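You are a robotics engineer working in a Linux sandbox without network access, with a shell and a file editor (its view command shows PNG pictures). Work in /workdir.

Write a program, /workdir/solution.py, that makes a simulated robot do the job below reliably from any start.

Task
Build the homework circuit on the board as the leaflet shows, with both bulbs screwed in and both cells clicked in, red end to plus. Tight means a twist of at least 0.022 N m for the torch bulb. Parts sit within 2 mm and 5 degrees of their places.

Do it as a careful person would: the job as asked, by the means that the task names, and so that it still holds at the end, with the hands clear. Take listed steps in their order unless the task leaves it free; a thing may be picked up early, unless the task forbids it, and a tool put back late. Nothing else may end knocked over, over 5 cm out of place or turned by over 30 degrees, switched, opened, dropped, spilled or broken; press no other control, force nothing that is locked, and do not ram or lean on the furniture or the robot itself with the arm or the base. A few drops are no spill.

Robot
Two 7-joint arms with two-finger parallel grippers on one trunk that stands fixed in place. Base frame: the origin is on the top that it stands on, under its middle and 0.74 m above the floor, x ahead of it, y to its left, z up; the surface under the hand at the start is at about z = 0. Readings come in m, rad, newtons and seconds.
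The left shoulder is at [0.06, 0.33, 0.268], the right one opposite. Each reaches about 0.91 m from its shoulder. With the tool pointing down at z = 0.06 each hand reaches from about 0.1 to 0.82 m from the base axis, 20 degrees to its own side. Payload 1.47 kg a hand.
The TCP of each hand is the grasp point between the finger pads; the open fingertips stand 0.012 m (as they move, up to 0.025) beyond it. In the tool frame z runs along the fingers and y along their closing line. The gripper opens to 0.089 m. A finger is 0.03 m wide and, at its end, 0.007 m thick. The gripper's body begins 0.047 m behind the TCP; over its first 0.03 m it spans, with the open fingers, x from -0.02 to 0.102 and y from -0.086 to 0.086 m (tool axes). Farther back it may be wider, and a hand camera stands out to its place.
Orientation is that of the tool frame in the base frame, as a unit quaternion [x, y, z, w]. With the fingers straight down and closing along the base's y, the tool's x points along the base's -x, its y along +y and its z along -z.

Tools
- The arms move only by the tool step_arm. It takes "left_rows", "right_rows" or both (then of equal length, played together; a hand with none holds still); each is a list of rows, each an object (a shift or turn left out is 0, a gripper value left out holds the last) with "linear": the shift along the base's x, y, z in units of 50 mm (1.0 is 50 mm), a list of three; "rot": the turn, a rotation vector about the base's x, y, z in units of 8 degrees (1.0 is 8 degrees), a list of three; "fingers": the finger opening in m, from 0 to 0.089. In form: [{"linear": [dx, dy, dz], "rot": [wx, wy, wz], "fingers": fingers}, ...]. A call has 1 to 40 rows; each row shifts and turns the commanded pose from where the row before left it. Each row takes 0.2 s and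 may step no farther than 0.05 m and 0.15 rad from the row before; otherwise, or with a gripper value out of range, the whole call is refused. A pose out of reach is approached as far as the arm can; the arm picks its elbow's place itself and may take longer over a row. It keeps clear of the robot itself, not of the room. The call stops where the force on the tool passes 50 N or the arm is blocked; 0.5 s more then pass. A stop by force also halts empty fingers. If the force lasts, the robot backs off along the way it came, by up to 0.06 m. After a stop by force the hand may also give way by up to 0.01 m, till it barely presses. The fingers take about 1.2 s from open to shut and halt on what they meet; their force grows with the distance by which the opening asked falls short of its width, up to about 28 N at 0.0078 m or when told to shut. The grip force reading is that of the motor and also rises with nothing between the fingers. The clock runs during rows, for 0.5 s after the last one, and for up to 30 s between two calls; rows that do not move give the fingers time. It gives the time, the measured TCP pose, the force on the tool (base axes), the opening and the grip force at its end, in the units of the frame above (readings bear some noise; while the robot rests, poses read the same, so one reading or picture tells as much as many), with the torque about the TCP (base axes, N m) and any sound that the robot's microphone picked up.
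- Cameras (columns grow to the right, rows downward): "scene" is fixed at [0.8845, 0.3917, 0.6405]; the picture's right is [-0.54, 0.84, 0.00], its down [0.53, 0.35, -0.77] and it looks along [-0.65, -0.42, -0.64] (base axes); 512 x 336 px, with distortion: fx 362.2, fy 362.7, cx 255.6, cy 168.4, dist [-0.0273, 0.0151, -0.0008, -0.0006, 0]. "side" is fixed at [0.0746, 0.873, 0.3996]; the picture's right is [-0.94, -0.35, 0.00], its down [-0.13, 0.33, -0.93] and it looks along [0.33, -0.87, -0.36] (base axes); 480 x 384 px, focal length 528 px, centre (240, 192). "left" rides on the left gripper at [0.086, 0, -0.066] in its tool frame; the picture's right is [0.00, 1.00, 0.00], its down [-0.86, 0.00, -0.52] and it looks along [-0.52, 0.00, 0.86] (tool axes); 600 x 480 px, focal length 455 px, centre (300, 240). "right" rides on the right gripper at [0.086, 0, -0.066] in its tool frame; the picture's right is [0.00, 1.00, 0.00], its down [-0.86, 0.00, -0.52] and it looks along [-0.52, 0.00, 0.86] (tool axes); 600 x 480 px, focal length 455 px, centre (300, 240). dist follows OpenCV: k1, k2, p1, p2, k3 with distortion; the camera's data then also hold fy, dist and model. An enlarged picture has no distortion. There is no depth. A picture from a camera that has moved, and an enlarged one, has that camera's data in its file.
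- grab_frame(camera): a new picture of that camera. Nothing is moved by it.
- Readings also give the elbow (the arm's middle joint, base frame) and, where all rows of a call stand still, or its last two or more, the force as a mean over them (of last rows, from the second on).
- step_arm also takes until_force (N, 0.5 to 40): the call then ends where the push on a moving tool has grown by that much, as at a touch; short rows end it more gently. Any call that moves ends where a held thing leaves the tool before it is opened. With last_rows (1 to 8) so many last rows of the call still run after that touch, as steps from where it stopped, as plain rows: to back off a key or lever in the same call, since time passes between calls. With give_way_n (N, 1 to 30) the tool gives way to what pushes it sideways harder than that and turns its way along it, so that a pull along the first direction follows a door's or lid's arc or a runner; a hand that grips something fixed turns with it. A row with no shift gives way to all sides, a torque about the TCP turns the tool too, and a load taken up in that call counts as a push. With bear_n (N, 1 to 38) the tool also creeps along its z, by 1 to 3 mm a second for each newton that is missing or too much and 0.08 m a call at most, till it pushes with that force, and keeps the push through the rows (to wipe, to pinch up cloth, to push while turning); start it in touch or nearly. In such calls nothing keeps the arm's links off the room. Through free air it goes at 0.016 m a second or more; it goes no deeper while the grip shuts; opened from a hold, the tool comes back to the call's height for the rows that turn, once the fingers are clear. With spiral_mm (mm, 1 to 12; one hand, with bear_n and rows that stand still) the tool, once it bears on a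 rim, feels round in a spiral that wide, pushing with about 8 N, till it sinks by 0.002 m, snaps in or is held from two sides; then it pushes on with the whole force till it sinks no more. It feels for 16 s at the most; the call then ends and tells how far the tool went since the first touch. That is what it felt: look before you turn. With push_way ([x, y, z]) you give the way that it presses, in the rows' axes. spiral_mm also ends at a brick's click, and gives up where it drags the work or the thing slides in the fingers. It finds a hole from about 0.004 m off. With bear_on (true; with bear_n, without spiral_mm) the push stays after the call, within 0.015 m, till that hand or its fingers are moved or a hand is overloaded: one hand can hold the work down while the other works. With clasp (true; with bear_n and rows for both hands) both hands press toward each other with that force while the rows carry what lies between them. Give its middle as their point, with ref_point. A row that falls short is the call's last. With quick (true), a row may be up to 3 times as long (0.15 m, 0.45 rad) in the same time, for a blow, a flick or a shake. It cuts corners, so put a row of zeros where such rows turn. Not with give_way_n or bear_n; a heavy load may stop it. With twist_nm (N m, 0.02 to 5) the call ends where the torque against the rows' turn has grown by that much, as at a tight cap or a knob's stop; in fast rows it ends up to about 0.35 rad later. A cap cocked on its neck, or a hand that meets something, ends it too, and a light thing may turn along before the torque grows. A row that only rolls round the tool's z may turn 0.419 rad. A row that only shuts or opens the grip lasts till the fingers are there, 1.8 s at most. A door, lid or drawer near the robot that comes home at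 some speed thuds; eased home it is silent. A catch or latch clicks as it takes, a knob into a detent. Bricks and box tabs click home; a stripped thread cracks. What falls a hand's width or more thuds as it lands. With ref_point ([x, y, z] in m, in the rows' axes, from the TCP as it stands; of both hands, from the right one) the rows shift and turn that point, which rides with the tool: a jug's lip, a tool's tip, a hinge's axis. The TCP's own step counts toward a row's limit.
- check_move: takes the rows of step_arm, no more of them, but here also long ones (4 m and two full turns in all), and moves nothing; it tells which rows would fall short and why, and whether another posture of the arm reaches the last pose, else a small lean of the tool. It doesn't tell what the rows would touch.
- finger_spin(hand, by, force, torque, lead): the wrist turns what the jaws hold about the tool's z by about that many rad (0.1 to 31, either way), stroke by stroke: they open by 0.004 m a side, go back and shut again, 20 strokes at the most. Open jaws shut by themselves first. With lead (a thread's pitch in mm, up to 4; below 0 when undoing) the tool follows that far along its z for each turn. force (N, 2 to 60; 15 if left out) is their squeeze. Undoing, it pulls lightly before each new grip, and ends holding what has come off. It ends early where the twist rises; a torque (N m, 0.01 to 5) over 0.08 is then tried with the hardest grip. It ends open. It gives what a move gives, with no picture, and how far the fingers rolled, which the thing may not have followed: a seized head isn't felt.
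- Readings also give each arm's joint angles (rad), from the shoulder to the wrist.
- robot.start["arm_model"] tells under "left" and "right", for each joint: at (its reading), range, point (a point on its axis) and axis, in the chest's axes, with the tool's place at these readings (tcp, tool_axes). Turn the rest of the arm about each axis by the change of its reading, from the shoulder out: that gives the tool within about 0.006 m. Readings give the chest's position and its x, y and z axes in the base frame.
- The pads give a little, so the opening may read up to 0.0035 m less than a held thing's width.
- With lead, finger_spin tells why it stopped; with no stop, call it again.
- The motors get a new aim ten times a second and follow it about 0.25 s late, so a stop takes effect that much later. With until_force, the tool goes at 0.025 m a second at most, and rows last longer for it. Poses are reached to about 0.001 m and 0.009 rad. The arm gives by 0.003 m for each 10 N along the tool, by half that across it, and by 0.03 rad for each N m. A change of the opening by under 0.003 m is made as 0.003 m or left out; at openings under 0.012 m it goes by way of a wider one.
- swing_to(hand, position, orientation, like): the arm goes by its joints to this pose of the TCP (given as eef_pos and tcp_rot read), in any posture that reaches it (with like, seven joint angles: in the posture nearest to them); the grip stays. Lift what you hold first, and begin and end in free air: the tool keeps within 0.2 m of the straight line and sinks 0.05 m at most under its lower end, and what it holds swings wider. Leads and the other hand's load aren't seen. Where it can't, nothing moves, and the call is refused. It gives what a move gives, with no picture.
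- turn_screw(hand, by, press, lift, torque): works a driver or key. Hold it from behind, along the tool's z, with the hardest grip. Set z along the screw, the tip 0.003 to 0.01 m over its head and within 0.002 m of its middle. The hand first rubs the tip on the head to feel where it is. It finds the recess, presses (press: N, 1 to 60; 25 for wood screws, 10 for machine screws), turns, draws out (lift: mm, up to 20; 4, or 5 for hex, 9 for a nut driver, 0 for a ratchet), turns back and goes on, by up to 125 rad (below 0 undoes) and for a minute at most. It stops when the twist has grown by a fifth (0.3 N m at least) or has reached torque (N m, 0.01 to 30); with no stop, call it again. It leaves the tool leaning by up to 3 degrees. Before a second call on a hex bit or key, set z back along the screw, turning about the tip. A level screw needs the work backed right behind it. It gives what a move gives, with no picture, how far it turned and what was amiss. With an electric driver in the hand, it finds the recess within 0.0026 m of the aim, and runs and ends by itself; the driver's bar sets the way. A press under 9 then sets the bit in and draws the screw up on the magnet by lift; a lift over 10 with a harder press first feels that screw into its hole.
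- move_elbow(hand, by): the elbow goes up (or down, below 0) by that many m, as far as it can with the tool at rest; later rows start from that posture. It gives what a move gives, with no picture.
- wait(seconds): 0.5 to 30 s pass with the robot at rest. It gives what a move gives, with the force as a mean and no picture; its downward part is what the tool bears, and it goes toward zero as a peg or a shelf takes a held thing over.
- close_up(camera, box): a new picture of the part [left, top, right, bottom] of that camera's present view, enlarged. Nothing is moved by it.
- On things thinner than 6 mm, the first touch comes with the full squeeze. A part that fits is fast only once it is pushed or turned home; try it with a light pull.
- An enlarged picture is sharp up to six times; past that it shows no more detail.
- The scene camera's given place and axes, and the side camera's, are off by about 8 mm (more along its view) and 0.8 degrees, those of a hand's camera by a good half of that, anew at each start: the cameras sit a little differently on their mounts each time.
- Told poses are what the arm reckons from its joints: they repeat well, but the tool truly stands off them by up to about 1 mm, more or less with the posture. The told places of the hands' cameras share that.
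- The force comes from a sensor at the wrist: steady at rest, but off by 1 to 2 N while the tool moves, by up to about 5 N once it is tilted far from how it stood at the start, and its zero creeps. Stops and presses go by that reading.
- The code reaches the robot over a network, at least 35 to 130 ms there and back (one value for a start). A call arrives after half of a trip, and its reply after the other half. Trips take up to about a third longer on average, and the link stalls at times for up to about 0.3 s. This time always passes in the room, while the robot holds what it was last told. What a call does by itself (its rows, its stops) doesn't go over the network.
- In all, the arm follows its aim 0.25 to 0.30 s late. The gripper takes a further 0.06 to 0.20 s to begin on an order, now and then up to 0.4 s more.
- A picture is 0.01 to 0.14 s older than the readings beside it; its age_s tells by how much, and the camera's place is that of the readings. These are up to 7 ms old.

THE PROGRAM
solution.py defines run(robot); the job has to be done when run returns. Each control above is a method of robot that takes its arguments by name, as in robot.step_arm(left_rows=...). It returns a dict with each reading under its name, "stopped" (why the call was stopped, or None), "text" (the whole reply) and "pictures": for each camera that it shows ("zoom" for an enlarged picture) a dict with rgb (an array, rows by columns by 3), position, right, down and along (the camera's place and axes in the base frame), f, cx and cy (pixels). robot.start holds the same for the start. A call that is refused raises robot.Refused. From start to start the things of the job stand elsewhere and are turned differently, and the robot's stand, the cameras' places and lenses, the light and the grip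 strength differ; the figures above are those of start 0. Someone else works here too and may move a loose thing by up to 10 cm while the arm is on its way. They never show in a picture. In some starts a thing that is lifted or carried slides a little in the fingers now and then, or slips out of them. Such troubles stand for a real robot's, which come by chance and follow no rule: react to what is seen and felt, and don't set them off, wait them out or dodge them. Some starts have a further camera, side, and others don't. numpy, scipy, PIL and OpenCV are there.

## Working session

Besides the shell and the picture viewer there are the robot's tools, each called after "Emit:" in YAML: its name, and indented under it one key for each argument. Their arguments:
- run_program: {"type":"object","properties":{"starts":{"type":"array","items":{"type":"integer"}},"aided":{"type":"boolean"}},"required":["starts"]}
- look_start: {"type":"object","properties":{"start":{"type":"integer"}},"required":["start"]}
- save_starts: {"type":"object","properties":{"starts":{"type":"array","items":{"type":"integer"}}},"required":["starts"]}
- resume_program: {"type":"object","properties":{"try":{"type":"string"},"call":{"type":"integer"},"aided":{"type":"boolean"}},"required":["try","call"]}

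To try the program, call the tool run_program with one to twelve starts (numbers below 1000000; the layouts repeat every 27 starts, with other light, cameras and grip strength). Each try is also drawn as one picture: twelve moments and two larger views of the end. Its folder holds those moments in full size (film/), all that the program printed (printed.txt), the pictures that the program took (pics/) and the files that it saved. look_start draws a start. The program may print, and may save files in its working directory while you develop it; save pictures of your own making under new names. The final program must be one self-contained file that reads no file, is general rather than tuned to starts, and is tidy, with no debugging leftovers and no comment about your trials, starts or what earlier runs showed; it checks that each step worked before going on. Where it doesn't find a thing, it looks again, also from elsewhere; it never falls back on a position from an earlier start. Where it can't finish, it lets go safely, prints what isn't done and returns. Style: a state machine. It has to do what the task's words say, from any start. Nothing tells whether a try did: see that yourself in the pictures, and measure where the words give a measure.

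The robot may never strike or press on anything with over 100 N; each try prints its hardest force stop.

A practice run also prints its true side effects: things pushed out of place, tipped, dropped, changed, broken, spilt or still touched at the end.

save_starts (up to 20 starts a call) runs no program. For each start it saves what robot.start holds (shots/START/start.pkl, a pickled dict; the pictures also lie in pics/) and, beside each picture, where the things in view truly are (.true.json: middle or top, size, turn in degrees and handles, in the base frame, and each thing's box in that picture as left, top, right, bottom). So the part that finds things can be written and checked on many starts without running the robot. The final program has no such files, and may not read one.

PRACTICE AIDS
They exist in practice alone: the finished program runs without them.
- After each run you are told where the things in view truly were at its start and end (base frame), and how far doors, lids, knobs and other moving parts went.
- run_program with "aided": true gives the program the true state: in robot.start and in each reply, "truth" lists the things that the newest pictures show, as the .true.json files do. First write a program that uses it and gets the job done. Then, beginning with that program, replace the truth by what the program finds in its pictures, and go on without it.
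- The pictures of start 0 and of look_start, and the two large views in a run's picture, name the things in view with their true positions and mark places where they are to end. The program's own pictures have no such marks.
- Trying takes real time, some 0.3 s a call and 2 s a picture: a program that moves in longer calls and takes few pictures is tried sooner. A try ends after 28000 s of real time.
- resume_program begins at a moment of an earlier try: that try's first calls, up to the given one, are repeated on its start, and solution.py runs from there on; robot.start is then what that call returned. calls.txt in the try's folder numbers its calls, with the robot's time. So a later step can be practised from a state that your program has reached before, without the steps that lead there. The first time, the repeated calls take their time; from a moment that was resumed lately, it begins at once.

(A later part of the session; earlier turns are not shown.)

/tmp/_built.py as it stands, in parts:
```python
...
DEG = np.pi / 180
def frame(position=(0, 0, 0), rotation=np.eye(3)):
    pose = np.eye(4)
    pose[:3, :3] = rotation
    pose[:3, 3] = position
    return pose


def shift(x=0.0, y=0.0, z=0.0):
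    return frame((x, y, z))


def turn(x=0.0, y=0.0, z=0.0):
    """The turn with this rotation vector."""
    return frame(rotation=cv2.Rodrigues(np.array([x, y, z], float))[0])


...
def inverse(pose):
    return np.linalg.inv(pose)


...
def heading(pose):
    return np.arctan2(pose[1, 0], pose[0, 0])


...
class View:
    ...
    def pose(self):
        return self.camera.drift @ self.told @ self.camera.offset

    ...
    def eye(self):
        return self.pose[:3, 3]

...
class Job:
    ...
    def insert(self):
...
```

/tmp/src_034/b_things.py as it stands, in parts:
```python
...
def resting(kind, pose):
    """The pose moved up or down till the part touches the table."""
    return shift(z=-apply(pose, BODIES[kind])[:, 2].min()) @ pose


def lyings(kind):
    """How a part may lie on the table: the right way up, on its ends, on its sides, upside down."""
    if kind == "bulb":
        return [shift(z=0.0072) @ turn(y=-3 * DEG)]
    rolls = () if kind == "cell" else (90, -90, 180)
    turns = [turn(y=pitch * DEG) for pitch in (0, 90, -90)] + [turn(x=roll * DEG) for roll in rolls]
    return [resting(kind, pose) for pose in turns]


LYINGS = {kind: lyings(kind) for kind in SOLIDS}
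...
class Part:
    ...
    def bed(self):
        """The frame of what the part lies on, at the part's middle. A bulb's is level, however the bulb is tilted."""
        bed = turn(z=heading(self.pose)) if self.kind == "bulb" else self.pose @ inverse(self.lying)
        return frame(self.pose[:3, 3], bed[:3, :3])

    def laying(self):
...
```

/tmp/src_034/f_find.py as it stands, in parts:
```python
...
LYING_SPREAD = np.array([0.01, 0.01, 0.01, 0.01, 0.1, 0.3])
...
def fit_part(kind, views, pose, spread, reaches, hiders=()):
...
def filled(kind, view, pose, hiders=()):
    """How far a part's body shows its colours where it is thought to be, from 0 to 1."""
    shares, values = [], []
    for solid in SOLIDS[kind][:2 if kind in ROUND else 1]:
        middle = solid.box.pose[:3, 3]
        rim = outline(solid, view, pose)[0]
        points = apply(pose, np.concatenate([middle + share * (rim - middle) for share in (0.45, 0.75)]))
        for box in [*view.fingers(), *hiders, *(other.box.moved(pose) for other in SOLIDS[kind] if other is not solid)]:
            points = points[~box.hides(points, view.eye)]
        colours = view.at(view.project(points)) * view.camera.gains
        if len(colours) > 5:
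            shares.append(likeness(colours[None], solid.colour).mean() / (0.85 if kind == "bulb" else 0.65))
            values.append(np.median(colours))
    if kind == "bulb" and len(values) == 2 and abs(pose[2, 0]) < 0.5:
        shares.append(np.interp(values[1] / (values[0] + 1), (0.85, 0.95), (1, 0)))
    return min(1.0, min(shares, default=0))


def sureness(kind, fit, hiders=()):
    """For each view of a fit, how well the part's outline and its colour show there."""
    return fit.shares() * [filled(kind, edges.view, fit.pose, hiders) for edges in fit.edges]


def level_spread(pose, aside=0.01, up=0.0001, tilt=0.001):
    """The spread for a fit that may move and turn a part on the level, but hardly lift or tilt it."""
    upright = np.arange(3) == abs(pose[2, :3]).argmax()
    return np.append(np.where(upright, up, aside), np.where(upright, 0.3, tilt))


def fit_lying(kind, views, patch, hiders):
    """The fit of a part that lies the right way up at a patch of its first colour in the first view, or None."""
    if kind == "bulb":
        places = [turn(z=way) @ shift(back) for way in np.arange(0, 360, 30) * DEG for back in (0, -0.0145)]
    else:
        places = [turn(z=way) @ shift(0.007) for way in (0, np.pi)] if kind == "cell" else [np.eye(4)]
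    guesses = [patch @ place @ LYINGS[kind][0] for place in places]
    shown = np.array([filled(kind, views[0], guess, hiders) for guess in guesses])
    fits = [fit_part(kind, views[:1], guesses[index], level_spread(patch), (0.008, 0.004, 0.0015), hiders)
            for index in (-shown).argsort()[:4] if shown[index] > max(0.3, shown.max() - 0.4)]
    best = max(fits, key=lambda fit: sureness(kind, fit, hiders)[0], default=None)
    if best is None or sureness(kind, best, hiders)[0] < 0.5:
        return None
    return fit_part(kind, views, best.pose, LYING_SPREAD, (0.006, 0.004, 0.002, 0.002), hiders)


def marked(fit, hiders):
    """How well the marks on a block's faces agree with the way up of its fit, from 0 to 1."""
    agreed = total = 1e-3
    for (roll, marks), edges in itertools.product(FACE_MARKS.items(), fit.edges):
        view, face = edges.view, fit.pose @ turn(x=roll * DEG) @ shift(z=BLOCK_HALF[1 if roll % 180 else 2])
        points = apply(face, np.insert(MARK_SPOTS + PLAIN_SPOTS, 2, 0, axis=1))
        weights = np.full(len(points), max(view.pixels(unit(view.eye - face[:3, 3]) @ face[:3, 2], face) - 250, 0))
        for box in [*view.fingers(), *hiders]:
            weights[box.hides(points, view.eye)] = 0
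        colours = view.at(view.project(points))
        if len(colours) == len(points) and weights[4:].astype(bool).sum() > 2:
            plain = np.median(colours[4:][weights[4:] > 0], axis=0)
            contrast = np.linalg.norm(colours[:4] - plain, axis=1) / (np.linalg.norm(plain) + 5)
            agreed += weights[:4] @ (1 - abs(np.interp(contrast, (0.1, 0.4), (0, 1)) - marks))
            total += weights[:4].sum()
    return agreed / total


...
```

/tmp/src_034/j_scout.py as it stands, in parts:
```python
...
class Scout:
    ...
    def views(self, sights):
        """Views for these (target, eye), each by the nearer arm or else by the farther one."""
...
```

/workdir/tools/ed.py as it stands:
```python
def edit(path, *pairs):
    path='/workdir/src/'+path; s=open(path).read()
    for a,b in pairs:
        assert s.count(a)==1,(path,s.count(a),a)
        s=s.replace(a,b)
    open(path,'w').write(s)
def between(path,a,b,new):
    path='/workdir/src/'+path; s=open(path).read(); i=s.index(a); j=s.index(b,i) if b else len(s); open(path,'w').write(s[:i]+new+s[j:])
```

```bash
cd /workdir; cat src/j_scout.py
```

```text
# ---------------------------------------------------------------------------------------------------------------------
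# Looking about
# ---------------------------------------------------------------------------------------------------------------------

BEARINGS = np.array([0, 120, 240, 60, 180, 300]) * DEG
GIVE = (0, 0.1, -0.1, 0.2, 0.3)
SWEEPS = 4
CLOSE_REACHES = (0.004, 0.002, 0.001, 0.001)
STEADY_SPREAD = np.array([0.0003, 0.0005, 0.00003, 0.0005, 0.0005, 0.0005])
SLID_SPREAD = np.array([0.003, 0.0005, 0.002, 0.0005, 0.03, 0.0005])


class Scout:
    """Takes the hand cameras about the table and keeps the room up to date with what they show."""

    def __init__(self, robot, room):
        self.robot, self.room = robot, room
        self.board_fits, self.look_alikes, self.circles = [], [], 0

    def rough_board(self):
        """The board's rough pose from the first camera that shows it, or None."""
        for name in sorted(self.robot.start["pictures"], key=lambda name: name != "scene"):
            for picture in (self.robot.start["pictures"][name], self.robot.grab_frame(camera=name)["pictures"][name]):
                pose, score = find_board(View(picture, Camera()))
                if score > 0.45:
                    return pose
        return None

    def view(self, arm, target, eye, roll=None, give=GIVE):
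        """A view of the target from about this eye, which may give toward the arm's base, or None."""
        toward = unit((arm.chain.shoulder - target) * (1, 1, 0))
        eyes = [(eye + toward * way, 6 * abs(way)) for way in give]
        rolls = np.arange(0, 360, 30) * DEG if roll is None else roll + np.arange(-30, 31, 15) * DEG
        if not arm.aim_camera(eyes, target, rolls):
            return None
        if arm.gap < 0.08 and arm.clearance(arm.posture[None], WIDE_OPEN)[0] > 0.01:
            arm.set_fingers(WIDE_OPEN)
        return arm.look()

    def views(self, sights):
        """Views for these (target, eye), each by the nearer arm or else by the farther one."""
        def rank(target):
            return sorted(self.room.arms, key=lambda arm: np.linalg.norm(arm.chain.shoulder - target))

        taken = []
        for target, eye in sorted(sights, key=lambda sight: rank(sight[0])[0] is not self.room.busy):
            view = next(filter(None, (self.view(arm, target, eye) for arm in rank(target))), None)
            taken += [view] if view else []
        return taken

    def board_views(self, arm, distance, height, fit, give):
        """Fits of the board in up to three views that are turned well apart."""
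        middle, fits = self.room.board[:3, 3], []
        for bearing in BEARINGS:
            view = len(fits) < 3 and self.view(arm, middle, beside(middle, bearing, distance, height), bearing, give)
            fits += filter(None, [view and fit(view)])
        return fits

    def recalibrate(self):
        self.room.board = calibrate(self.board_fits)
        for arm in self.room.arms:
            arm.allow_for_drift()

    def calibrate_from_afar(self):
        self.board_fits = []
        for arm in self.room.arms:
            fits = self.board_views(arm, 0.1, 0.46, lambda view: sight_board(view, self.room.board), GIVE)
            if len(fits) < 2:
                raise Trouble(f"the {arm.hand} camera did not see the board well enough")
            self.board_fits += fits
        self.recalibrate()
        return [fit.edges[0].view for fit in self.board_fits]

    def calibrate_closely(self):
        for arm in sorted(self.room.arms, key=lambda arm: arm is not self.room.busy):
            self.board_fits += self.board_views(arm, 0.1, 0.17, self.board_in, (0,))
        self.recalibrate()

    def board_in(self, view, held=()):
        """The board's fit in a close view, or None if too little of it shows."""
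        hiders = [box for part in [*self.room.parts, *held] for box in part.boxes()]
        fit = fit_board(view, self.room.board, [0.002] * 3 + [0.005] * 3, CLOSE_REACHES, hiders)
        return fit if fit.share > 0.6 else None

    def sweep(self, round_):
        """Views that cover the table about the board, from other places in each round."""
        middle, odd = self.room.board[1, 3], round_ % 2
        columns = middle + (np.arange(5 - odd) - 2 + odd / 2) * 0.22
        rows = (0.12, 0.42) if odd else (0.1, 0.32, 0.53)
        targets = [np.array([x, y, 0]) for index, y in enumerate(columns) for x in rows[::(-1) ** index]]
        sights = [(target, beside(target, 2.0 * round_, 0.05 * round_, 0.5)) for target in targets]
        if round_ == 0:
            sights += [(np.array([0.5, y, 0]), np.array([0.72, y, 0.48])) for y in columns[1:-1]]
        return self.views(sights)

    def circle(self, place, distance=0.1, height=0.3):
        """Views of one place from all round, from other sides each time."""
        self.circles += 1
        return self.views([(place, beside(place, bearing + 0.8 * self.circles, distance, height))
                           for bearing in BEARINGS[:3]])

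    def missing(self):
        return NEEDED - Counter(part.kind for part in self.room.parts)

    def hiders(self, part=None):
        """The boxes of the cradles' ends and of the parts other than this one."""
        return ([box for other in self.room.parts if other is not part for box in other.boxes()]
                + [box.moved(self.room.board) for box in CRADLE_WALLS])

    def confirmed(self, part, views):
        """A part that was found lying anyhow, as close views from the side show it, or None if they show none."""
        close, hiders = self.circle(part.pose[:3, 3], 0.13, 0.2), self.hiders(part)
        views = close + [view for view in views if view.shows(view.project(part.pose[:3, 3]), 15)][:3]
        fit = fit_rolled(part.kind, views, part.pose, hiders)
        sure, _, seen = seen_part(part.kind, fit, hiders)
        if sure > 0.6 and (len(close) < 2 or sureness(part.kind, fit, hiders)[:len(close)].max() > 0.6):
            return seen
        self.look_alikes += part.boxes()
        return None

    def add_parts(self, views, tumbled, strict=True):
        """Puts the missing parts that these views show into the room, and tells whether all are there now."""
        for level, kind in itertools.product((0.0, 0.014), self.missing()):
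            fit_at = fit_tumbled if tumbled and kind != "bulb" else fit_lying
            least = 0.85 if strict and kind == "bulb" else 0.65
            known = self.hiders() + self.look_alikes
            found = find_parts(kind, self.missing()[kind], views, known, level, fit_at, least)
            self.room.parts += filter(None, [self.confirmed(part, views) if tumbled else part for part in found])
        return not self.missing()

    def complete(self, views, first_round, tumbled):
        """Adds to the views till they show every part."""
        self.look_alikes = []
        for round_ in range(first_round, SWEEPS):
            if self.add_parts(views, tumbled, strict=round_ < 2):
                return True
            views += self.sweep(round_)
        return self.add_parts(views, tumbled=True, strict=False)

    def part_in(self, view, part, pose, spread):
        """A part's pose as a close view shows it, or None if it is not about at the pose."""
        hiders = self.hiders(part)
        fit = fit_part(part.kind, [view], pose, spread, CLOSE_REACHES, hiders)
        return fit.pose if sureness(part.kind, fit, hiders)[0] > 0.55 else None

    def height_in(self, slot, views):
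        """How far above its final pose the views show a slot's part, or None unless most show it in the slot."""
        heights = []
        for view in views:
            fit = self.board_in(view)
            seat = (fit.pose if fit else self.room.board) @ slot.pose
            spread = np.append(abs(seat[:3, :3].T) @ (0.0003, 0.0003, 0.004), [0.005] * 3)
            pose = self.part_in(view, slot.part or Part(slot.kind, seat), shift(z=slot.entry / 2) @ seat, spread)
            if pose is not None and np.linalg.norm((pose - seat)[:2, 3]) < 0.002 and (pose - seat)[2, 3] > -0.004:
                heights.append((pose - seat)[2, 3])
        return np.median(heights) if len(heights) > len(views) / 2 else None


def hold_in(view, kind, hold):
    """A held part's pose in the tool frame. The pads keep it in their plane, but it may have slid and pitched."""
    steady = fit_part(kind, [view], view.tool @ hold, STEADY_SPREAD, (0.002, 0.001))
    spread = np.append(SLID_SPREAD[0], STEADY_SPREAD[1:]) if kind == "bulb" else SLID_SPREAD
    slid = fit_part(kind, [view], view.tool @ hold, spread, (0.008, 0.005, 0.002, 0.001))
    return inverse(view.tool) @ (slid if slid.hits()[0] > 1.15 * steady.hits()[0] + 3 else steady).pose
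```

```bash
cd /workdir; cat src/k_job.py
```

```text
# ---------------------------------------------------------------------------------------------------------------------
# The job
# ---------------------------------------------------------------------------------------------------------------------

START_HEIGHT = 0.36
ABOVE_SEAT = 0.015
TOUCH = 4.0
SHOVE_FORCE = 8.0
HARD_PICK = 9.0
CELL_PUSHES = (20.0, 40.0)
BULB_TWIST = 0.06
BULB_PITCH_MM = 1.8
MOST_SETBACKS = 14


class Job:
    """A state machine: each state is a method that returns the next state, or raises Trouble to get to recover."""

    def __init__(self, robot):
        self.room = Room()
        self.arms = [Arm(robot, hand, self.room) for hand in ("left", "right")]
        self.scout = Scout(robot, self.room)
        self.planner = Planner(self.room)
        self.slots = circuit()
        self.slot = self.move = self.hold = self.seat = self.last_seen = None
        self.surveyed = False
        self.setbacks = self.misses = self.inspections = 0

    def run(self):
        state = self.get_bearings
        while state:
            try:
                state = state()
            except Trouble as trouble:
                print(f"{state.__name__}: {trouble}")
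                self.setbacks += 1
                state = self.recover if self.setbacks < 2 * MOST_SETBACKS else None
        for slot in self.slots:
            if not slot.done:
                print(f"not done: {slot}")

    @property
    def arm(self):
        return self.room.busy

    def loose(self):
        placed = [slot.part for slot in self.slots]
        return [part for part in self.room.parts if part not in placed]

    def clearing(self, part):
        """A move that takes a part out of the way, or None."""
        slot = next(slot for slot in self.slots if slot.kind == part.kind and not slot.part)
        return self.planner.relocation(part, slot)[0]

    def or_shove(self, move, parts):
        """The move, or a shove of one of the parts if there is no move or only a hard one."""
        if move and move.pick.cost < HARD_PICK:
            return move
        return next(filter(None, (find_shove(self.planner, part) for part in parts)), move)

    def next_move(self):
        """A move that takes up what has fallen onto the board, or else one toward filling the slot, or None."""
        strays = [part for part in self.loose() if self.room.on_board(part)]
        for part in strays:
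            move = self.planner.plan([part], self.slot) if part.kind == self.slot.kind else self.clearing(part)
            move = self.or_shove(move, [part])
            if move:
                return move
        parts = [part for part in self.loose() if part.kind == self.slot.kind and part not in strays]
        return self.or_shove(self.planner.plan(parts, self.slot), parts)

    def lose(self, part):
        """Forgets where a part is, and begins the search for it there."""
        if part in self.room.parts:
            self.room.parts.remove(part)
        if self.slot.part is part:
            self.slot.part = None
        self.last_seen = part.pose[:3, 3] * (1, 1, 0)
        self.setbacks += 1
        return self.search

    def holds(self):
        return self.arm.gap > self.move.grip.least_width(self.move.part) - 0.004

    def let_go(self, pose):
        arm, part = self.arm, self.move.part
        arm.set_fingers(self.move.grip.opening(part))
        part.pose, self.hold, arm.load = pose, None, NO_LOAD
        self.room.parts.append(part)
        arm.back_off(self.move.place.way)

    def above_seat(self):
        return (self.arm.tool @ self.hold)[2, 3] - self.seat[2, 3]

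    def sits(self, slot, views, above=0.0):
        """Whether the views show a part in the slot, no higher than this above its final pose."""
        height = self.scout.height_in(slot, views)
        return height is not None and height < above + 0.0025

    def hover_over(self, place, gap, yaws):
        """Takes the fingers straight above a place on the slot's part, and gives the tool pose at that place."""
        found = self.planner.from_above(place, gap, yaws, self.slot.part)
        if found is None:
            raise Trouble(f"no hand gets to {self.slot} from above")
        arm, stance = found
        arm.set_fingers(gap)
        with self.planner.attempt(stance.tool):
            arm.travel(stance.hover)
        return stance.tool

    # States: finding out what is where

    def get_bearings(self):
        for arm in self.arms:
            aside = 0.08 * np.sign(arm.chain.shoulder[1]) * (self.setbacks > 0)
            if not arm.line(shift(y=aside, z=max(START_HEIGHT - arm.tool[2, 3], 0)) @ arm.aim, stride=0.03):
                raise Trouble(f"the {arm.hand} arm did not rise")
            arm.rest = arm.posture
        board = self.scout.rough_board()
        if board is None:
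            raise Trouble("no camera shows the board")
        self.room.expect(board)
        for arm in self.arms:
            arm.find_rest()
        return self.survey

    def survey(self):
        views = self.scout.calibrate_from_afar() + self.scout.sweep(0)
        self.room.carve(views)
        self.scout.calibrate_closely()
        self.scout.complete(views, 1, tumbled=False)
        self.room.expect(self.room.board)
        self.room.carve(views)
        self.surveyed, self.setbacks = True, 0
        return self.choose

    def search(self):
        slot, views = self.slot, self.scout.circle(self.last_seen)
        if slot.part is None and slot.kind in self.scout.missing() and self.sits(slot, views, slot.entry):
            slot.part = Part(slot.kind, shift(z=slot.entry) @ self.room.board @ slot.pose)
            self.room.parts.append(slot.part)
        if not self.scout.complete(views, 0, tumbled=True):
            print(f"not found: {', '.join(self.scout.missing())}")
            self.setbacks += 4
        return self.choose

    def choose(self):
        waiting = [slot for slot in self.slots if not slot.done]
        if self.setbacks >= MOST_SETBACKS:
            print("giving up after too many setbacks in a row")
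            return self.finish
        if not waiting:
            return self.inspect
        for self.slot in (slot for slot in waiting if slot.step == waiting[0].step):
            if self.slot.part:
                return self.fasten()
            self.move = self.next_move()
            if self.move:
                return self.shove if isinstance(self.move, Shove) else self.approach
        return self.make_room

    def make_room(self):
        """Takes a neighbour away from a part that no hand gets at, or else looks at that place afresh."""
        print(f"there is no way yet to fill {self.slot}")
        self.setbacks += 1
        wanted = [part for part in self.loose() if part.kind == self.slot.kind]
        for part, other in itertools.product(wanted, self.loose()):
            if other is not part and np.linalg.norm((other.pose - part.pose)[:3, 3]) < 0.07:
                self.move = self.clearing(other)
                if self.move:
                    return self.approach
        if wanted:
            self.room.carve(self.scout.circle(wanted[0].pose[:3, 3], 0.06))
            return self.choose if self.setbacks % 3 else self.lose(wanted[0])
        self.last_seen = self.room.board[:3, 3]
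        return self.search

    # States: moving a part

    def shove(self):
        arm, start, presses = self.move.arm, self.move.start, self.move.presses
        arm.set_fingers(0.0)
        self.planner.failures.append(start.tool)
        arm.travel(start.hover)
        if arm.lower(shift(z=0.004) @ start.tool, TOUCH):
            if not arm.lower(shift(z=-0.004 * presses) @ start.tool, TOUCH, stride=0.001) and presses:
                arm.lift(-0.001)
            arm.lower(shift(*self.move.stroke) @ arm.aim, SHOVE_FORCE, stride=0.002)
        arm.back_off(start.way)
        return self.lose(self.move.part)

    def approach(self):
        arm, part, grip = self.move.arm, self.move.part, self.move.grip
        arm.set_fingers(grip.opening(part))
        with self.planner.attempt(self.move.pick.tool):
            arm.travel(self.move.pick.hover)
        spread = level_spread(part.pose) if part.lies_flat() else level_spread(part.pose, 0.004, 0.0005, 0.005)
        pose = self.scout.part_in(arm.look(), part, part.pose, spread)
        if pose is None:
            print(f"the {part.kind} is not where it was")
            self.planner.failures.append(self.move.pick.tool)
            return self.lose(part)
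        part.pose = pose
        if self.planner.stance(arm, grip.tool(part), grip.opening(part), (part,), may_slant=True) is None:
            raise Trouble(f"there is no room for the fingers at the {part.kind}")
        return self.grasp

    def grasp(self):
        arm, part, grip = self.arm, self.move.part, self.move.grip
        tool, way = grip.tool(part), self.move.pick.way
        down = arm.line(shift(*way) @ tool, stride=0.005) and arm.lower(tool, TOUCH)
        if not down and close_to(arm.tool, tool, 0.0015, 3 * DEG):
            down = arm.lift(0.0007)
        if down:
            arm.set_fingers(grip.least_width(part) - (0.006 if part.kind == "bulb" else 0.012))
        if not (down and self.holds() and arm.gap < grip.width(part) + 0.001):
            print(f"the fingers did not get hold of the {part.kind}")
            self.planner.failures.append(tool)
            arm.set_fingers(grip.opening(part))
            arm.back_off(way)
            return self.lose(part)
        self.hold = inverse(tool) @ part.pose
        self.hold[[0, 2], 3] = (inverse(arm.look().tool) @ part.pose)[[0, 2], 3]
        self.room.parts.remove(part)
        arm.load, self.misses = covering_balls(part.kind, self.hold), 0
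        if not (arm.back_off(way) and self.holds()):
            raise Trouble(f"the {part.kind} did not come up with the hand: {arm.reply['stopped']}")
        return self.carry

    def carry(self):
        self.arm.travel(self.move.place.hover)
        if not self.holds():
            raise Trouble(f"the {self.move.part.kind} has left the fingers")
        return self.align if self.move.slot else self.lay_down

    def lay_down(self):
        arm, part = self.arm, self.move.part
        tool = self.move.goal @ inverse(self.hold)
        if arm.lower(shift(z=0.01) @ tool, TOUCH):
            arm.lower(shift(z=-0.004) @ tool, TOUCH, stride=0.001)
        if not self.holds() or arm.tool[2, 3] > tool[2, 3] + 0.012:
            raise Trouble(f"the {part.kind} did not get down to the table")
        self.let_go(self.move.goal)
        if self.move.grip.askew or not part.lies_flat():
            return self.lose(part)
        self.setbacks += 1
        return self.choose

    def align(self):
        arm, kind, gripped = self.arm, self.move.part.kind, self.hold
        on_board = inverse(self.room.board) @ self.move.goal
        for height in (ABOVE_SEAT + 0.005, ABOVE_SEAT):
            view = arm.look()
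            self.hold = hold_in(view, kind, gripped)
            fit = self.scout.board_in(view, [Part(kind, view.tool @ self.hold)])
            self.seat = (fit.pose if fit else self.room.board) @ on_board
            goal = shift(z=height + self.slot.entry) @ self.seat @ inverse(self.hold)
            if not arm.lower(goal if height > ABOVE_SEAT else goal @ inverse(view.tool) @ arm.aim, TOUCH):
                raise Trouble(f"the {kind} did not get above its place: {arm.reply['stopped']}")
        return self.insert

    def insert(self):
        arm, part, slot = self.arm, self.move.part, self.slot
        arm.lower(shift(z=-ABOVE_SEAT - 0.003) @ arm.aim, TOUCH, stride=0.001)
        if self.holds() and self.above_seat() > slot.entry + 0.002:
            arm.step([{}] * 3, bear_n=6, spiral_mm=4 + self.misses, push_way=[0, 0, -1])
            arm.aim = arm.tool
            if slot.entry and self.above_seat() < slot.entry - 0.003:
                raise Trouble(f"the {part.kind} went down beside its place")
        if not self.holds() or self.above_seat() > max(slot.entry + 0.0025, PIN_SIZE[1] / 2):
            raise Trouble(f"the {part.kind} did not go into its place")
        slot.part = part
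        self.let_go(shift(z=slot.entry) @ self.move.goal)
        return self.fasten()

    # States: making a part fast and checking it

    def fasten(self):
        return {"cell": self.press, "bulb": self.screw}.get(self.slot.kind, self.check)

    def press(self):
        cell, seat = self.slot.part, self.room.board @ self.slot.pose
        tool = self.hover_over(seat[:3, 3] + (0, 0, CELL_RADIUS), 0.0, heading(seat) + np.array([0, np.pi]))
        arm = self.arm
        if arm.lower(shift(z=self.slot.entry + 0.005) @ tool, TOUCH):
            for push in CELL_PUSHES:
                arm.lower(shift(z=-0.016) @ tool, push, stride=0.001)
                if "snap" in arm.reply["text"]:
                    break
        height = (arm.tool - tool)[2, 3]
        arm.lift(HOVER - height)
        arm.set_fingers(0.03)
        if not -0.005 < height < self.slot.entry / 2:
            print("the cell did not click in")
            return self.lose(cell)
        cell.pose = seat
        return self.check

    def screw(self):
        bulb, seat = self.slot.part, self.room.board @ self.slot.pose
        tool = self.hover_over(bulb.pose[:3, 3] - (0, 0, 0.004), 2 * (GLASS_RADIUS + FINGER_ROOM),
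                               np.arange(0, 360, 20) * DEG)
        arm = self.arm
        if not arm.lower(tool, TOUCH):
            print("the fingers did not get round the bulb")
            arm.rise()
            return self.lose(bulb)
        stopped = None
        for _ in range(2):
            stopped = stopped or arm.call("finger_spin", hand=arm.hand, by=16, force=20, torque=BULB_TWIST,
                                          lead=BULB_PITCH_MM)
        arm.aim = arm.tool
        arm.lift(HOVER)
        if "twist" not in (stopped or ""):
            print(f"the bulb did not get tight: {stopped}")
            return self.lose(bulb)
        bulb.pose = seat
        return self.check

    def check(self):
        slot = self.slot
        if self.sits(slot, [self.arm.look()]) or self.sits(slot, self.scout.circle(slot.part.pose[:3, 3])):
            slot.done, self.setbacks = True, 0
            return self.choose
        print(f"{slot} does not sit right")
        return self.lose(slot.part)

    def inspect(self):
        """Looks the whole circuit over, and takes up again what is no longer in its place."""
        self.inspections += 1
        views = self.scout.circle(self.room.board[:3, 3])
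        for slot in self.slots:
            slot.done = self.sits(slot, views)
        return self.finish if self.inspections > 2 or all(slot.done for slot in self.slots) else self.choose

    # States: mishaps and the end

    def recover(self):
        if not self.surveyed:
            self.room.busy = None
            return self.get_bearings if self.setbacks < 4 else None
        if self.hold is None:
            if self.arm:
                self.arm.rise()
            return self.choose
        arm, part = self.arm, self.move.part
        if not self.holds():
            print(f"the {part.kind} has slipped out of the fingers")
            part.pose, self.hold, arm.load = arm.tool @ self.hold, None, NO_LOAD
            arm.rise()
            return self.lose(part)
        arm.lift(0.03 * (arm.tool[2, 3] < AMONG_PARTS))
        self.misses += 1
        return self.carry if self.misses < 2 else self.put_aside if self.misses < 6 else self.let_down

    def put_aside(self):
        """Takes a held part to a free spot, or else back to where it came from, to be gripped anew."""
        move = self.move
        self.planner.failures += [move.pick.tool, move.place.tool]
        back = Move(move.arm, move.part, move.grip, move.pick, move.part.pose, move.pick)
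        picks = [(move.arm, move.grip, move.pick)]
        self.move = self.planner.by_way_of_table(move.part, self.slot, picks, move.part.laying())[0] or back
        return self.carry

    def let_down(self):
        """Sets a held part down below the hand, when it can be taken nowhere else."""
        self.arm.lower(shift(z=-self.arm.tool[2, 3]) @ self.arm.aim, TOUCH, stride=0.01)
        self.let_go(self.arm.tool @ self.hold)
        return self.lose(self.move.part)

    def finish(self):
        for arm in self.arms:
            arm.park()


def run(robot):
    Job(robot).run()
```

```bash
cd /workdir; cat tools/falls2.py; cat tools/dev.py; cat tools/ed.py; cat tools/fallfind.py; cat tools/x_slip2.py; ls runs runs/035* | head -80
```

```text
import sys; sys.path.insert(0,'/workdir/tools')
from dev import *
import re
def falls2(pat='035_*'):
    for p in sorted(glob.glob('/workdir/runs/'+pat)):
        run=p.split('/')[-1]; L=open(p+'/log.txt').read().split('\n')
        for i,l in enumerate(L):
            if l.startswith('FALL'):
                ns=[]
                for m in L[i+1:]:
                    if m.startswith('== choose'): break
                    if 'grab_frame' in m: ns.append(int(m.split()[0]))
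                yield run,i+1,l.split()[1],ns
def fallen(run,kind,ns):
    first=rec(run,ns[0]); known=[p[1][:3,3] for p in first['parts'] if p[0]==kind]; seen=[]
    for n in ns:
        for x in rec(run,n)['truth'] or []:
            if KIND.get(x['name'])==kind and all(np.linalg.norm(x['centre']-k)>0.012 for k in known): seen.append(x)
    return seen
if __name__=='__main__':
    for run,line,kind,ns in falls2(*sys.argv[1:]):
        s=fallen(run,kind,ns); b=rec(run,ns[0])['board']
        print(run[-3:],line,kind,'views',len(ns),*([s[-1]['centre'],'tilt',s[-1]['tilt'],'board' if (abs(s[-1]['centre']-b[:3,3])[:2]<BOARD_HALF).all() else '','moved %.0f'%(np.linalg.norm(np.array(s[0]['centre'])-s[-1]['centre'])*1000)] if s else ['unseen']))
import glob, pickle, time, json, os, sys
_src=''.join(open(f).read() for f in sorted(glob.glob('/workdir/src/[a-y]_*.py')))
open('/tmp/_built.py','w').write(_src)
exec(compile(_src,'/tmp/_built.py','exec'))
np.set_printoptions(precision=3,suppress=True,linewidth=200)
def start_of(st): return pickle.load(open(f'/workdir/shots/{st}/start.pkl','rb'))
def sheet(ims,cols,path='/workdir/viz/a.png',scale=1):
    h=max(i.shape[0] for i in ims); w=max(i.shape[1] for i in ims); rows=-(-len(ims)//cols)
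    out=np.zeros((rows*h,cols*w,3),np.uint8)
    for k,i in enumerate(ims):
        if i.ndim==2: i=np.dstack([i]*3)
        out[k//cols*h:k//cols*h+i.shape[0],k%cols*w:k%cols*w+i.shape[1]]=np.clip(i,0,255)
    if scale!=1: out=cv2.resize(out,None,fx=scale,fy=scale,interpolation=cv2.INTER_AREA if scale<1 else cv2.INTER_NEAREST)
    cv2.imwrite(path,out[:,:,::-1])
SURV=[f for f in sorted(glob.glob('/workdir/runs/01[2-9]_*/survey.pkl'))]
def load_survey(f,cal=True):
    d=pickle.load(open(f,'rb')); cams={'left':Camera(),'right':Camera()}
    d['views']=[View(r['pic'],cams[r['hand']],r['gap']) for r in d['rec']]; d['cams']=cams; d['name']=f.split('/')[-2]
    tr={}
    for r in d['rec']:
        t=r['truth']
        for x in (t if isinstance(t,list) else t['things'] if t else []): tr[x['name'],tuple(x['centre'])]=x
    d['truth']=list(tr.values())
    if cal:
        c=f.replace('survey.pkl','cal.pkl')
        if os.path.exists(c) and cal!='redo':
            d['board'],o=pickle.load(open(c,'rb'))
            for h in cams: cams[h].offset,cams[h].gains=o[h]
        else:
            o=calibrate(d['views'],d['B']); d['board']=o[0] if isinstance(o,tuple) else o; d['found']=o
            pickle.dump((d['board'],{h:(cams[h].offset,cams[h].gains) for h in cams}),open(c,'wb'))
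    return d
KIND={'blue link':'link','red switch block':'switch','green resistor block':'resistor','yellow bulb holder':'holder','red-tipped cell':'cell','torch bulb':'bulb'}
def truth_pose(t):
    k=KIND[t['name']]; c=np.array(t['centre'],float)
    if k in('cell','bulb'): return shift(*c)@turn(z=t['yaw']*DEG)
    return shift(c[0],c[1],c[2]-t['size'][2]/2+0.008)@turn(z=t['yaw']*DEG)
def draw_fit(fit,i=0,size=360,pad=0.25,pts=None):
    e=fit.edges[i]; v=e.view; p=v.project(apply(fit.pose,e.points if pts is None else pts))
    if not len(p): p=v.project(fit.pose[None,:3,3])+[[-30,-30],[30,30]]
    c=(p.min(0)+p.max(0))/2; r=np.ptp(p,axis=0).max()*(0.5+pad)+3; k=size/(2*r)
    im=cv2.warpAffine(v.rgb,np.array([[k,0,-(c[0]-r)*k],[0,k,-(c[1]-r)*k]]),(size,size),flags=cv2.INTER_CUBIC)
    im=(255*(im/255)**0.7).astype(np.uint8)
    p=v.project(apply(fit.pose,e.points)); m=e.misses(fit.pose)
    for a,n,mm in zip(p,e.normals,m):
        A=((a-c+r)*k*16).astype(int); Bq=((a-n*mm-c+r)*k*16).astype(int)
        cv2.line(im,tuple(A),tuple(Bq),(255,0,255),1,cv2.LINE_AA,4); cv2.circle(im,tuple(A),16,(0,255,0) if abs(mm)<1.3 else (255,255,255),-1,cv2.LINE_AA,4)
    cv2.putText(im,'%.2f'%fit.share,(2,14),0,0.5,(255,255,0),1)
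    return im
class FakeRobot:
    class Refused(Exception): pass
    def __init__(s,start): s.start=start
def draw_room(room,k=2):
    h=room.heights; im=cv2.applyColorMap(np.clip(h/0.3*235+20,0,255).astype(np.uint8),cv2.COLORMAP_TURBO)[:,:,::-1]*(h>0)[...,None]
    im[(room.to_wood==0)&(h==0)]=(110,90,70); im=cv2.resize(im,None,fx=k,fy=k,interpolation=cv2.INTER_NEAREST)
    px=lambda P:(((P[:,:2]-room.origin)/CELL_SIZE+.5)*k)[:,::-1].round().astype(np.int32)
    for b in room.board_boxes()+[b for p in room.parts for b in p.boxes()[:2]]: cv2.polylines(im,[cv2.convexHull(px(b.corners()))],True,(255,255,255),1)
    for c,r,t in room.columns(): cv2.circle(im,tuple(px(c[None])[0]),int(r/CELL_SIZE*k),(255,255,255),1)
    return np.ascontiguousarray(im[::-1,::-1])
def room_of(f):
    d=load_survey(f); room=Room(); rb=FakeRobot(d['start']); arms=[Arm(rb,h,room) for h in ('left','right')]
    room.expect(d['board']); room.parts=[Part(*a) for a in pickle.load(open(f.replace('survey.pkl','parts.pkl'),'rb'))][:13]
    room.carve(d['views']); return d,room
def rec(run,n):
    d=pickle.load(open(f'/workdir/runs/{run}/rec/{n:04d}.pkl','rb')); h=d['cam']
    d['view']=View(d['pic'],Camera(*d['cams'][h]),d['gaps'][h]) if h in d['cams'] else View(d['pic'],Camera()); return d
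def recs(run,*states):
    out=[]
    for f in sorted(glob.glob(f'/workdir/runs/{run}/rec/0*.pkl')):
        d=rec(run,int(f[-8:-4]))
        if not states or d['state'] in states: out.append(d)
    return out
def crop(view,centre,r,size=400,gamma=0.7):
    c=view.project(np.asarray(centre)); k=size/(2*r)
    im=cv2.warpAffine(view.rgb,np.array([[k,0,-(c[0]-r)*k],[0,k,-(c[1]-r)*k]]),(size,size),flags=cv2.INTER_CUBIC)
    return (255*(im/255)**gamma).astype(np.uint8),(lambda P:(view.project(P)-c+r)*k)
def room_at(run,n=None):
    r=pickle.load(open(f'/workdir/runs/{run}/rec/room.pkl','rb')); st=pickle.load(open(f'/workdir/runs/{run}/rec/start.pkl','rb'))
    room=Room(); rb=FakeRobot(st); arms=[Arm(rb,h,room) for h in ('left','right')]
    room.expect(r['board']); room.origin=r['origin']; room.places=room.origin+np.moveaxis(np.mgrid[:275,:400],0,-1)*CELL_SIZE; room.heights=r['heights']; room.to_wood=r['to_wood']; room.measure()
    if 'votes' in r:
        import zlib; room.free,room.blocked,room.lighter=pickle.loads(zlib.decompress(r['votes']))
    room.parts=[Part(*p) for p in (r['parts'] if n is None else rec(run,n)['parts'])]
    for a,q in zip(arms,r['rests']): a.rest=q; a.reply=dict(a.reply); a.reply[a.hand+'_joint angles']=q
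    return room

def surveys(extra=()):
    """(name, views, truth) for all surveys at hand"""
    for f in SURV:
        if '013' in f:
            d=load_survey(f); yield d['name'],d['views'],d['truth']
    for run in extra:
        R=[r for r in recs(run,'survey')]; cams=recs(run,'approach')[0]['cams']; cams={h:Camera(*c) for h,c in cams.items()}
        V=[View(r['pic'],cams[r['cam']],r['gaps'][r['cam']]) for r in R]; tr={}
        for r in R:
            for x in r['truth'] or []: tr[x['name'],tuple(x['centre'])]=x
        yield run,[v for v in V if v.eye[2]>0.3],list(tr.values())
def falls():
    for f in sorted(glob.glob('/workdir/runs/026_*/rec/falls.pkl')):
        run=f.split('/')[-3]; ns=[int(x[-8:-4]) for x in sorted(glob.glob(f'/workdir/runs/{run}/rec/0*.pkl'))]
        for k,d in enumerate(pickle.load(open(f,'rb'))):
            n0,n1,n2=d['n']; d['run']=run; d['name']='%s.%d'%(run[9:],k)
            d['wide']=[rec(run,n) for n in ns if n0<n<=n1]; d['close']=[rec(run,n) for n in ns if n1<n<=n2]
            yield d
def resurvey(run,*more):
    A=recs(run,'approach')[0]; cams={h:Camera(*c) for h,c in A['cams'].items()}
    V=[View(r['pic'],cams[r['cam']],r['gaps'][r['cam']]) for r in recs(run,'survey')]; V=[v for v in V if v.eye[2]>.3]
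    room=room_at(run); room.parts=[Part(*p) for p in A['parts']]; room.expect(room.board); room.carve(V)
    if more: room.carve([r['view'] for r in recs(run,*more)])
    return room
def edit(path, *pairs):
    path='/workdir/src/'+path; s=open(path).read()
    for a,b in pairs:
        assert s.count(a)==1,(path,s.count(a),a)
        s=s.replace(a,b)
    open(path,'w').write(s)
def between(path,a,b,new):
    path='/workdir/src/'+path; s=open(path).read(); i=s.index(a); j=s.index(b,i) if b else len(s); open(path,'w').write(s[:i]+new+s[j:])
import sys; sys.path.insert(0,'/workdir/tools')
from dev import *
out={}; ims=[]
for d in falls():
    t=d['truth']; kind=d['kind']
    if not t or not d['close'] or (sys.argv[1:] and d['name'] not in sys.argv[1:]): continue
    known=[Part(*p) for p in d['wide'][0]['parts']]
    for p in known:   # earlier falls: use what was found
        for q in out.values():
            if q and q[0]==d['run'] and np.linalg.norm(q[2][:3,3]-p.pose[:3,3])<0.012 and q[1]==p.kind: p.pose=q[2]
    V=[r['view'] for r in d['wide']]; C=[r['view'] for r in d['close']]; t0=time.time()
    for level in (0,0.014):
        P=find_parts(kind,1,V,[b for p in known for b in p.boxes()]+[b.moved(d["wide"][0]["board"]) for b in CRADLE_WALLS],level,fit_lying if kind=='bulb' else fit_tumbled,0.65)
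        if P: break
    def desc(p): return '%s tilt %3.0f'%(np.round((extent(kind).moved(p.pose).pose[:3,3]-t['centre'])*1000).astype(int),np.arccos(np.clip(p.pose[2,2],-1,1))/DEG)
    s='%s %-8s t%-3d | wide: %s %.1fs'%(d['name'],kind,t['tilt'],desc(P[0]) if P else 'NONE',time.time()-t0); out[d['name']]=None
    if P:
        hid=[b for p in known for b in p.boxes() if b.distance(P[0].pose[:3,3])<0.07]; f=fit_rolled(kind,C+V,P[0].pose,hid); a,b,p=seen_part(kind,f,hid)
        s+=' | close: %s sure %.2f %.2f marks %s'%(desc(p),a,b,'' if kind in ROUND else np.round([marked(Fit(f.pose@turn(x=r*DEG),f.edges),hid) for r in FACE_MARKS],2))
        out[d['name']]=(d['run'],kind,p.pose,[(k.kind,k.pose) for k in known],d['wide'][0]['n'])
    print(s,flush=True)
if not sys.argv[1:]: pickle.dump(out,open('/workdir/viz/falls.pkl','wb'))
# practice scenario: let parts fall while they are carried, and recover for real
_rng=None; _count=Counter()
def _carry(self,_old=Job.carry):
    global _rng
    _rng=_rng or np.random.default_rng(int(self.room.board[0,3]*1e7)%100000)
    kind=self.move.part.kind; arm=self.arm
    if self.misses==0 and self.setbacks<3 and _count[self.slot]<{'bulb':2,'cell':1}.get(kind,0) and _rng.random()<0.8:
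        _count[self.slot]+=1
        nodes=arm.route(self.move.place.hover); s=min(_rng.uniform(0.15,1.1),1)*(len(nodes)-1); i=min(int(s),len(nodes)-2)
        arm.travel(nodes[i]+(nodes[i+1]-nodes[i])*(s-i))
        _spy.say('FALL',kind,np.round((arm.tool@self.hold)[:3,3],3))
        arm.set_fingers(arm.gap+0.012); arm.set_fingers(0.006)
        raise Trouble('forced fall')
    return _old(self)
_carry.__name__='carry'; Job.carry=_carry
import builtins as _b
def print(*a,**k):
    if 'file' in k: _b.print(*a,**k)
    else:
        _spy.say('>>',*a)
        if str(a[0]).startswith(('not ','giving','real')): _b.print(*a)
def _choose(self,_old=Job.choose):
    return self.finish if _tm.time()-_spy.t0>4500 else _old(self)
_choose.__name__='choose'; Job.choose=_choose
runs:
003_start0
004_start0
005_start0
006_start0
007_start0
008_start0
009_start0
010_start0
011_start0
012_start0
013_start1
013_start14
013_start15
013_start17
013_start23
013_start3
013_start4
013_start9
014_start0
014_start9
015_start0
015_start1
015_start4
015_start9
016_start9
017_start1
017_start10
017_start11
017_start12
017_start2
017_start3
017_start4
017_start5
017_start6
017_start7
017_start8
017_start9
018_start0
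019_start1
020_start1
021_start4
022_start0
023_start28
023_start29
023_start31
023_start32
023_start37
023_start40
023_start41
023_start42
024_start1
025_start43
025_start44
025_start45
025_start46
025_start47
025_start48
025_start49
025_start50
025_start51
025_start52
025_start53
025_start54
026_start30
026_start33
026_start34
026_start35
026_start36
026_start38
026_start39
026_start53
027_start43
027_start44
027_start46
027_start47
027_start48
027_start51
028_start55
028_start56
```

```bash
cd /workdir
cp -r src /tmp/src_035
cat > /tmp/e1.py <<'E'
import sys; sys.path.insert(0,'/workdir/tools')
from ed import *
edit('b_things.py',
('''        return [shift(z=0.0072) @ turn(y=-3 * DEG)]
''','''        return [shift(z=0.0072) @ turn(y=-3 * DEG), resting(kind, turn(y=-90 * DEG))]
'''),
('''        bed = turn(z=heading(self.pose)) if self.kind == "bulb" else self.pose @ inverse(self.lying)
        return frame(self.pose[:3, 3], bed[:3, :3])
''','''        bed = self.pose @ inverse(self.lying)
        return frame(self.pose[:3, 3], (turn(z=heading(bed)) if self.kind == "bulb" else bed)[:3, :3])
'''))
edit('f_find.py',
('abs(pose[2, 0]) < 0.5','pose[2, 0] > -0.5'))
between('f_find.py','def fit_lying(','def marked(','''def fit_guessed(kind, views, guesses, hiders):
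    """The fit of a part that lies about as one of these guesses in the first view, or None."""
    shown = np.array([filled(kind, views[0], guess, hiders) for guess in guesses])
    fits = [fit_part(kind, views[:1], guesses[index], level_spread(guesses[index]), (0.008, 0.004, 0.0015), hiders)
            for index in (-shown).argsort()[:4] if shown[index] > max(0.3, shown.max() - 0.4)]
    best = max(fits, key=lambda fit: sureness(kind, fit, hiders)[0], default=None)
    if best is None or sureness(kind, best, hiders)[0] < 0.5:
        return None
    return fit_part(kind, views, best.pose, LYING_SPREAD, (0.006, 0.004, 0.002, 0.002), hiders)


def fit_lying(kind, views, patch, hiders):
    """The fit of a part that lies the right way up at a patch of its first colour in the first view, or None."""
    if kind == "bulb":
        places = [turn(z=way) @ shift(back) for way in np.arange(0, 360, 30) * DEG for back in (0, -0.0145)]
    else:
        places = [turn(z=way) @ shift(0.007) for way in (0, np.pi)] if kind == "cell" else [np.eye(4)]
    return fit_guessed(kind, views, [patch @ place @ LYINGS[kind][0] for place in places], hiders)


def fit_fallen_bulb(kind, views, patch, hiders):
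    """The fit of a bulb that lies at a pale patch in the first view or stands there on its glass, or None."""
    fits = [fit_lying(kind, views, patch, hiders), fit_guessed(kind, views, [patch @ LYINGS[kind][1]], hiders)]
    return max(filter(None, fits), key=lambda fit: sureness(kind, fit, hiders).mean(), default=None)


''')
edit('j_scout.py',
('''            fit_at = fit_tumbled if tumbled and kind != "bulb" else fit_lying
''','''            fit_at = fit_lying if not tumbled else fit_fallen_bulb if kind == "bulb" else fit_tumbled
'''))
E
python /tmp/e1.py; python tools/falls2.py | grep bulb
```

```text
145 600 bulb views 6 [0.355, -0.259, 0.008] tilt 93  moved 0
145 635 bulb views 24 [0.35, 0.024, 0.02] tilt 93 board moved 0
145 756 bulb views 6 [0.467, 0.137, 0.007] tilt 79  moved 0
145 793 bulb views 24 [0.247, 0.113, 0.02] tilt 93 board moved 0
146 549 bulb views 6 [0.463, -0.186, 0.008] tilt 93  moved 0
146 584 bulb views 32 [0.261, -0.142, 0.02] tilt 93 board moved 0
147 698 bulb views 35 [0.11, -0.184, 0.015] tilt 180  moved 0
147 765 bulb views 6 [0.141, -0.134, 0.008] tilt 93  moved 0
148 580 bulb views 6 [0.278, -0.142, 0.02] tilt 93 board moved 0
148 612 bulb views 6 [0.227, -0.187, 0.019] tilt 79 board moved 0
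148 686 bulb views 6 [0.376, 0.127, 0.008] tilt 93  moved 0
148 721 bulb views 6 [0.291, 0.092, 0.007] tilt 79  moved 0
149 608 bulb views 24 [0.265, 0.521, 0.026] tilt 135 board moved 0
149 844 bulb views 6 [0.335, 0.74, 0.008] tilt 93  moved 0
149 879 bulb views 6 [0.376, 0.702, 0.008] tilt 93  moved 0
150 508 bulb views 32 [0.186, -0.17, 0.015] tilt 180  moved 0
151 546 bulb views 24 [0.208, 0.218, 0.008] tilt 93  moved 0
151 600 bulb views 6 [0.193, 0.106, 0.007] tilt 79  moved 0
151 744 bulb views 6 [0.191, 0.097, 0.007] tilt 79  moved 0
151 776 bulb views 6 [0.356, 0.304, 0.008] tilt 93  moved 0
152 626 bulb views 6 [0.253, -0.228, 0.008] tilt 93  moved 0
152 722 bulb views 6 [0.299, -0.042, 0.02] tilt 93 board moved 0
153 682 bulb views 70 [0.148, -0.144, 0.015] tilt 180  moved 0
```

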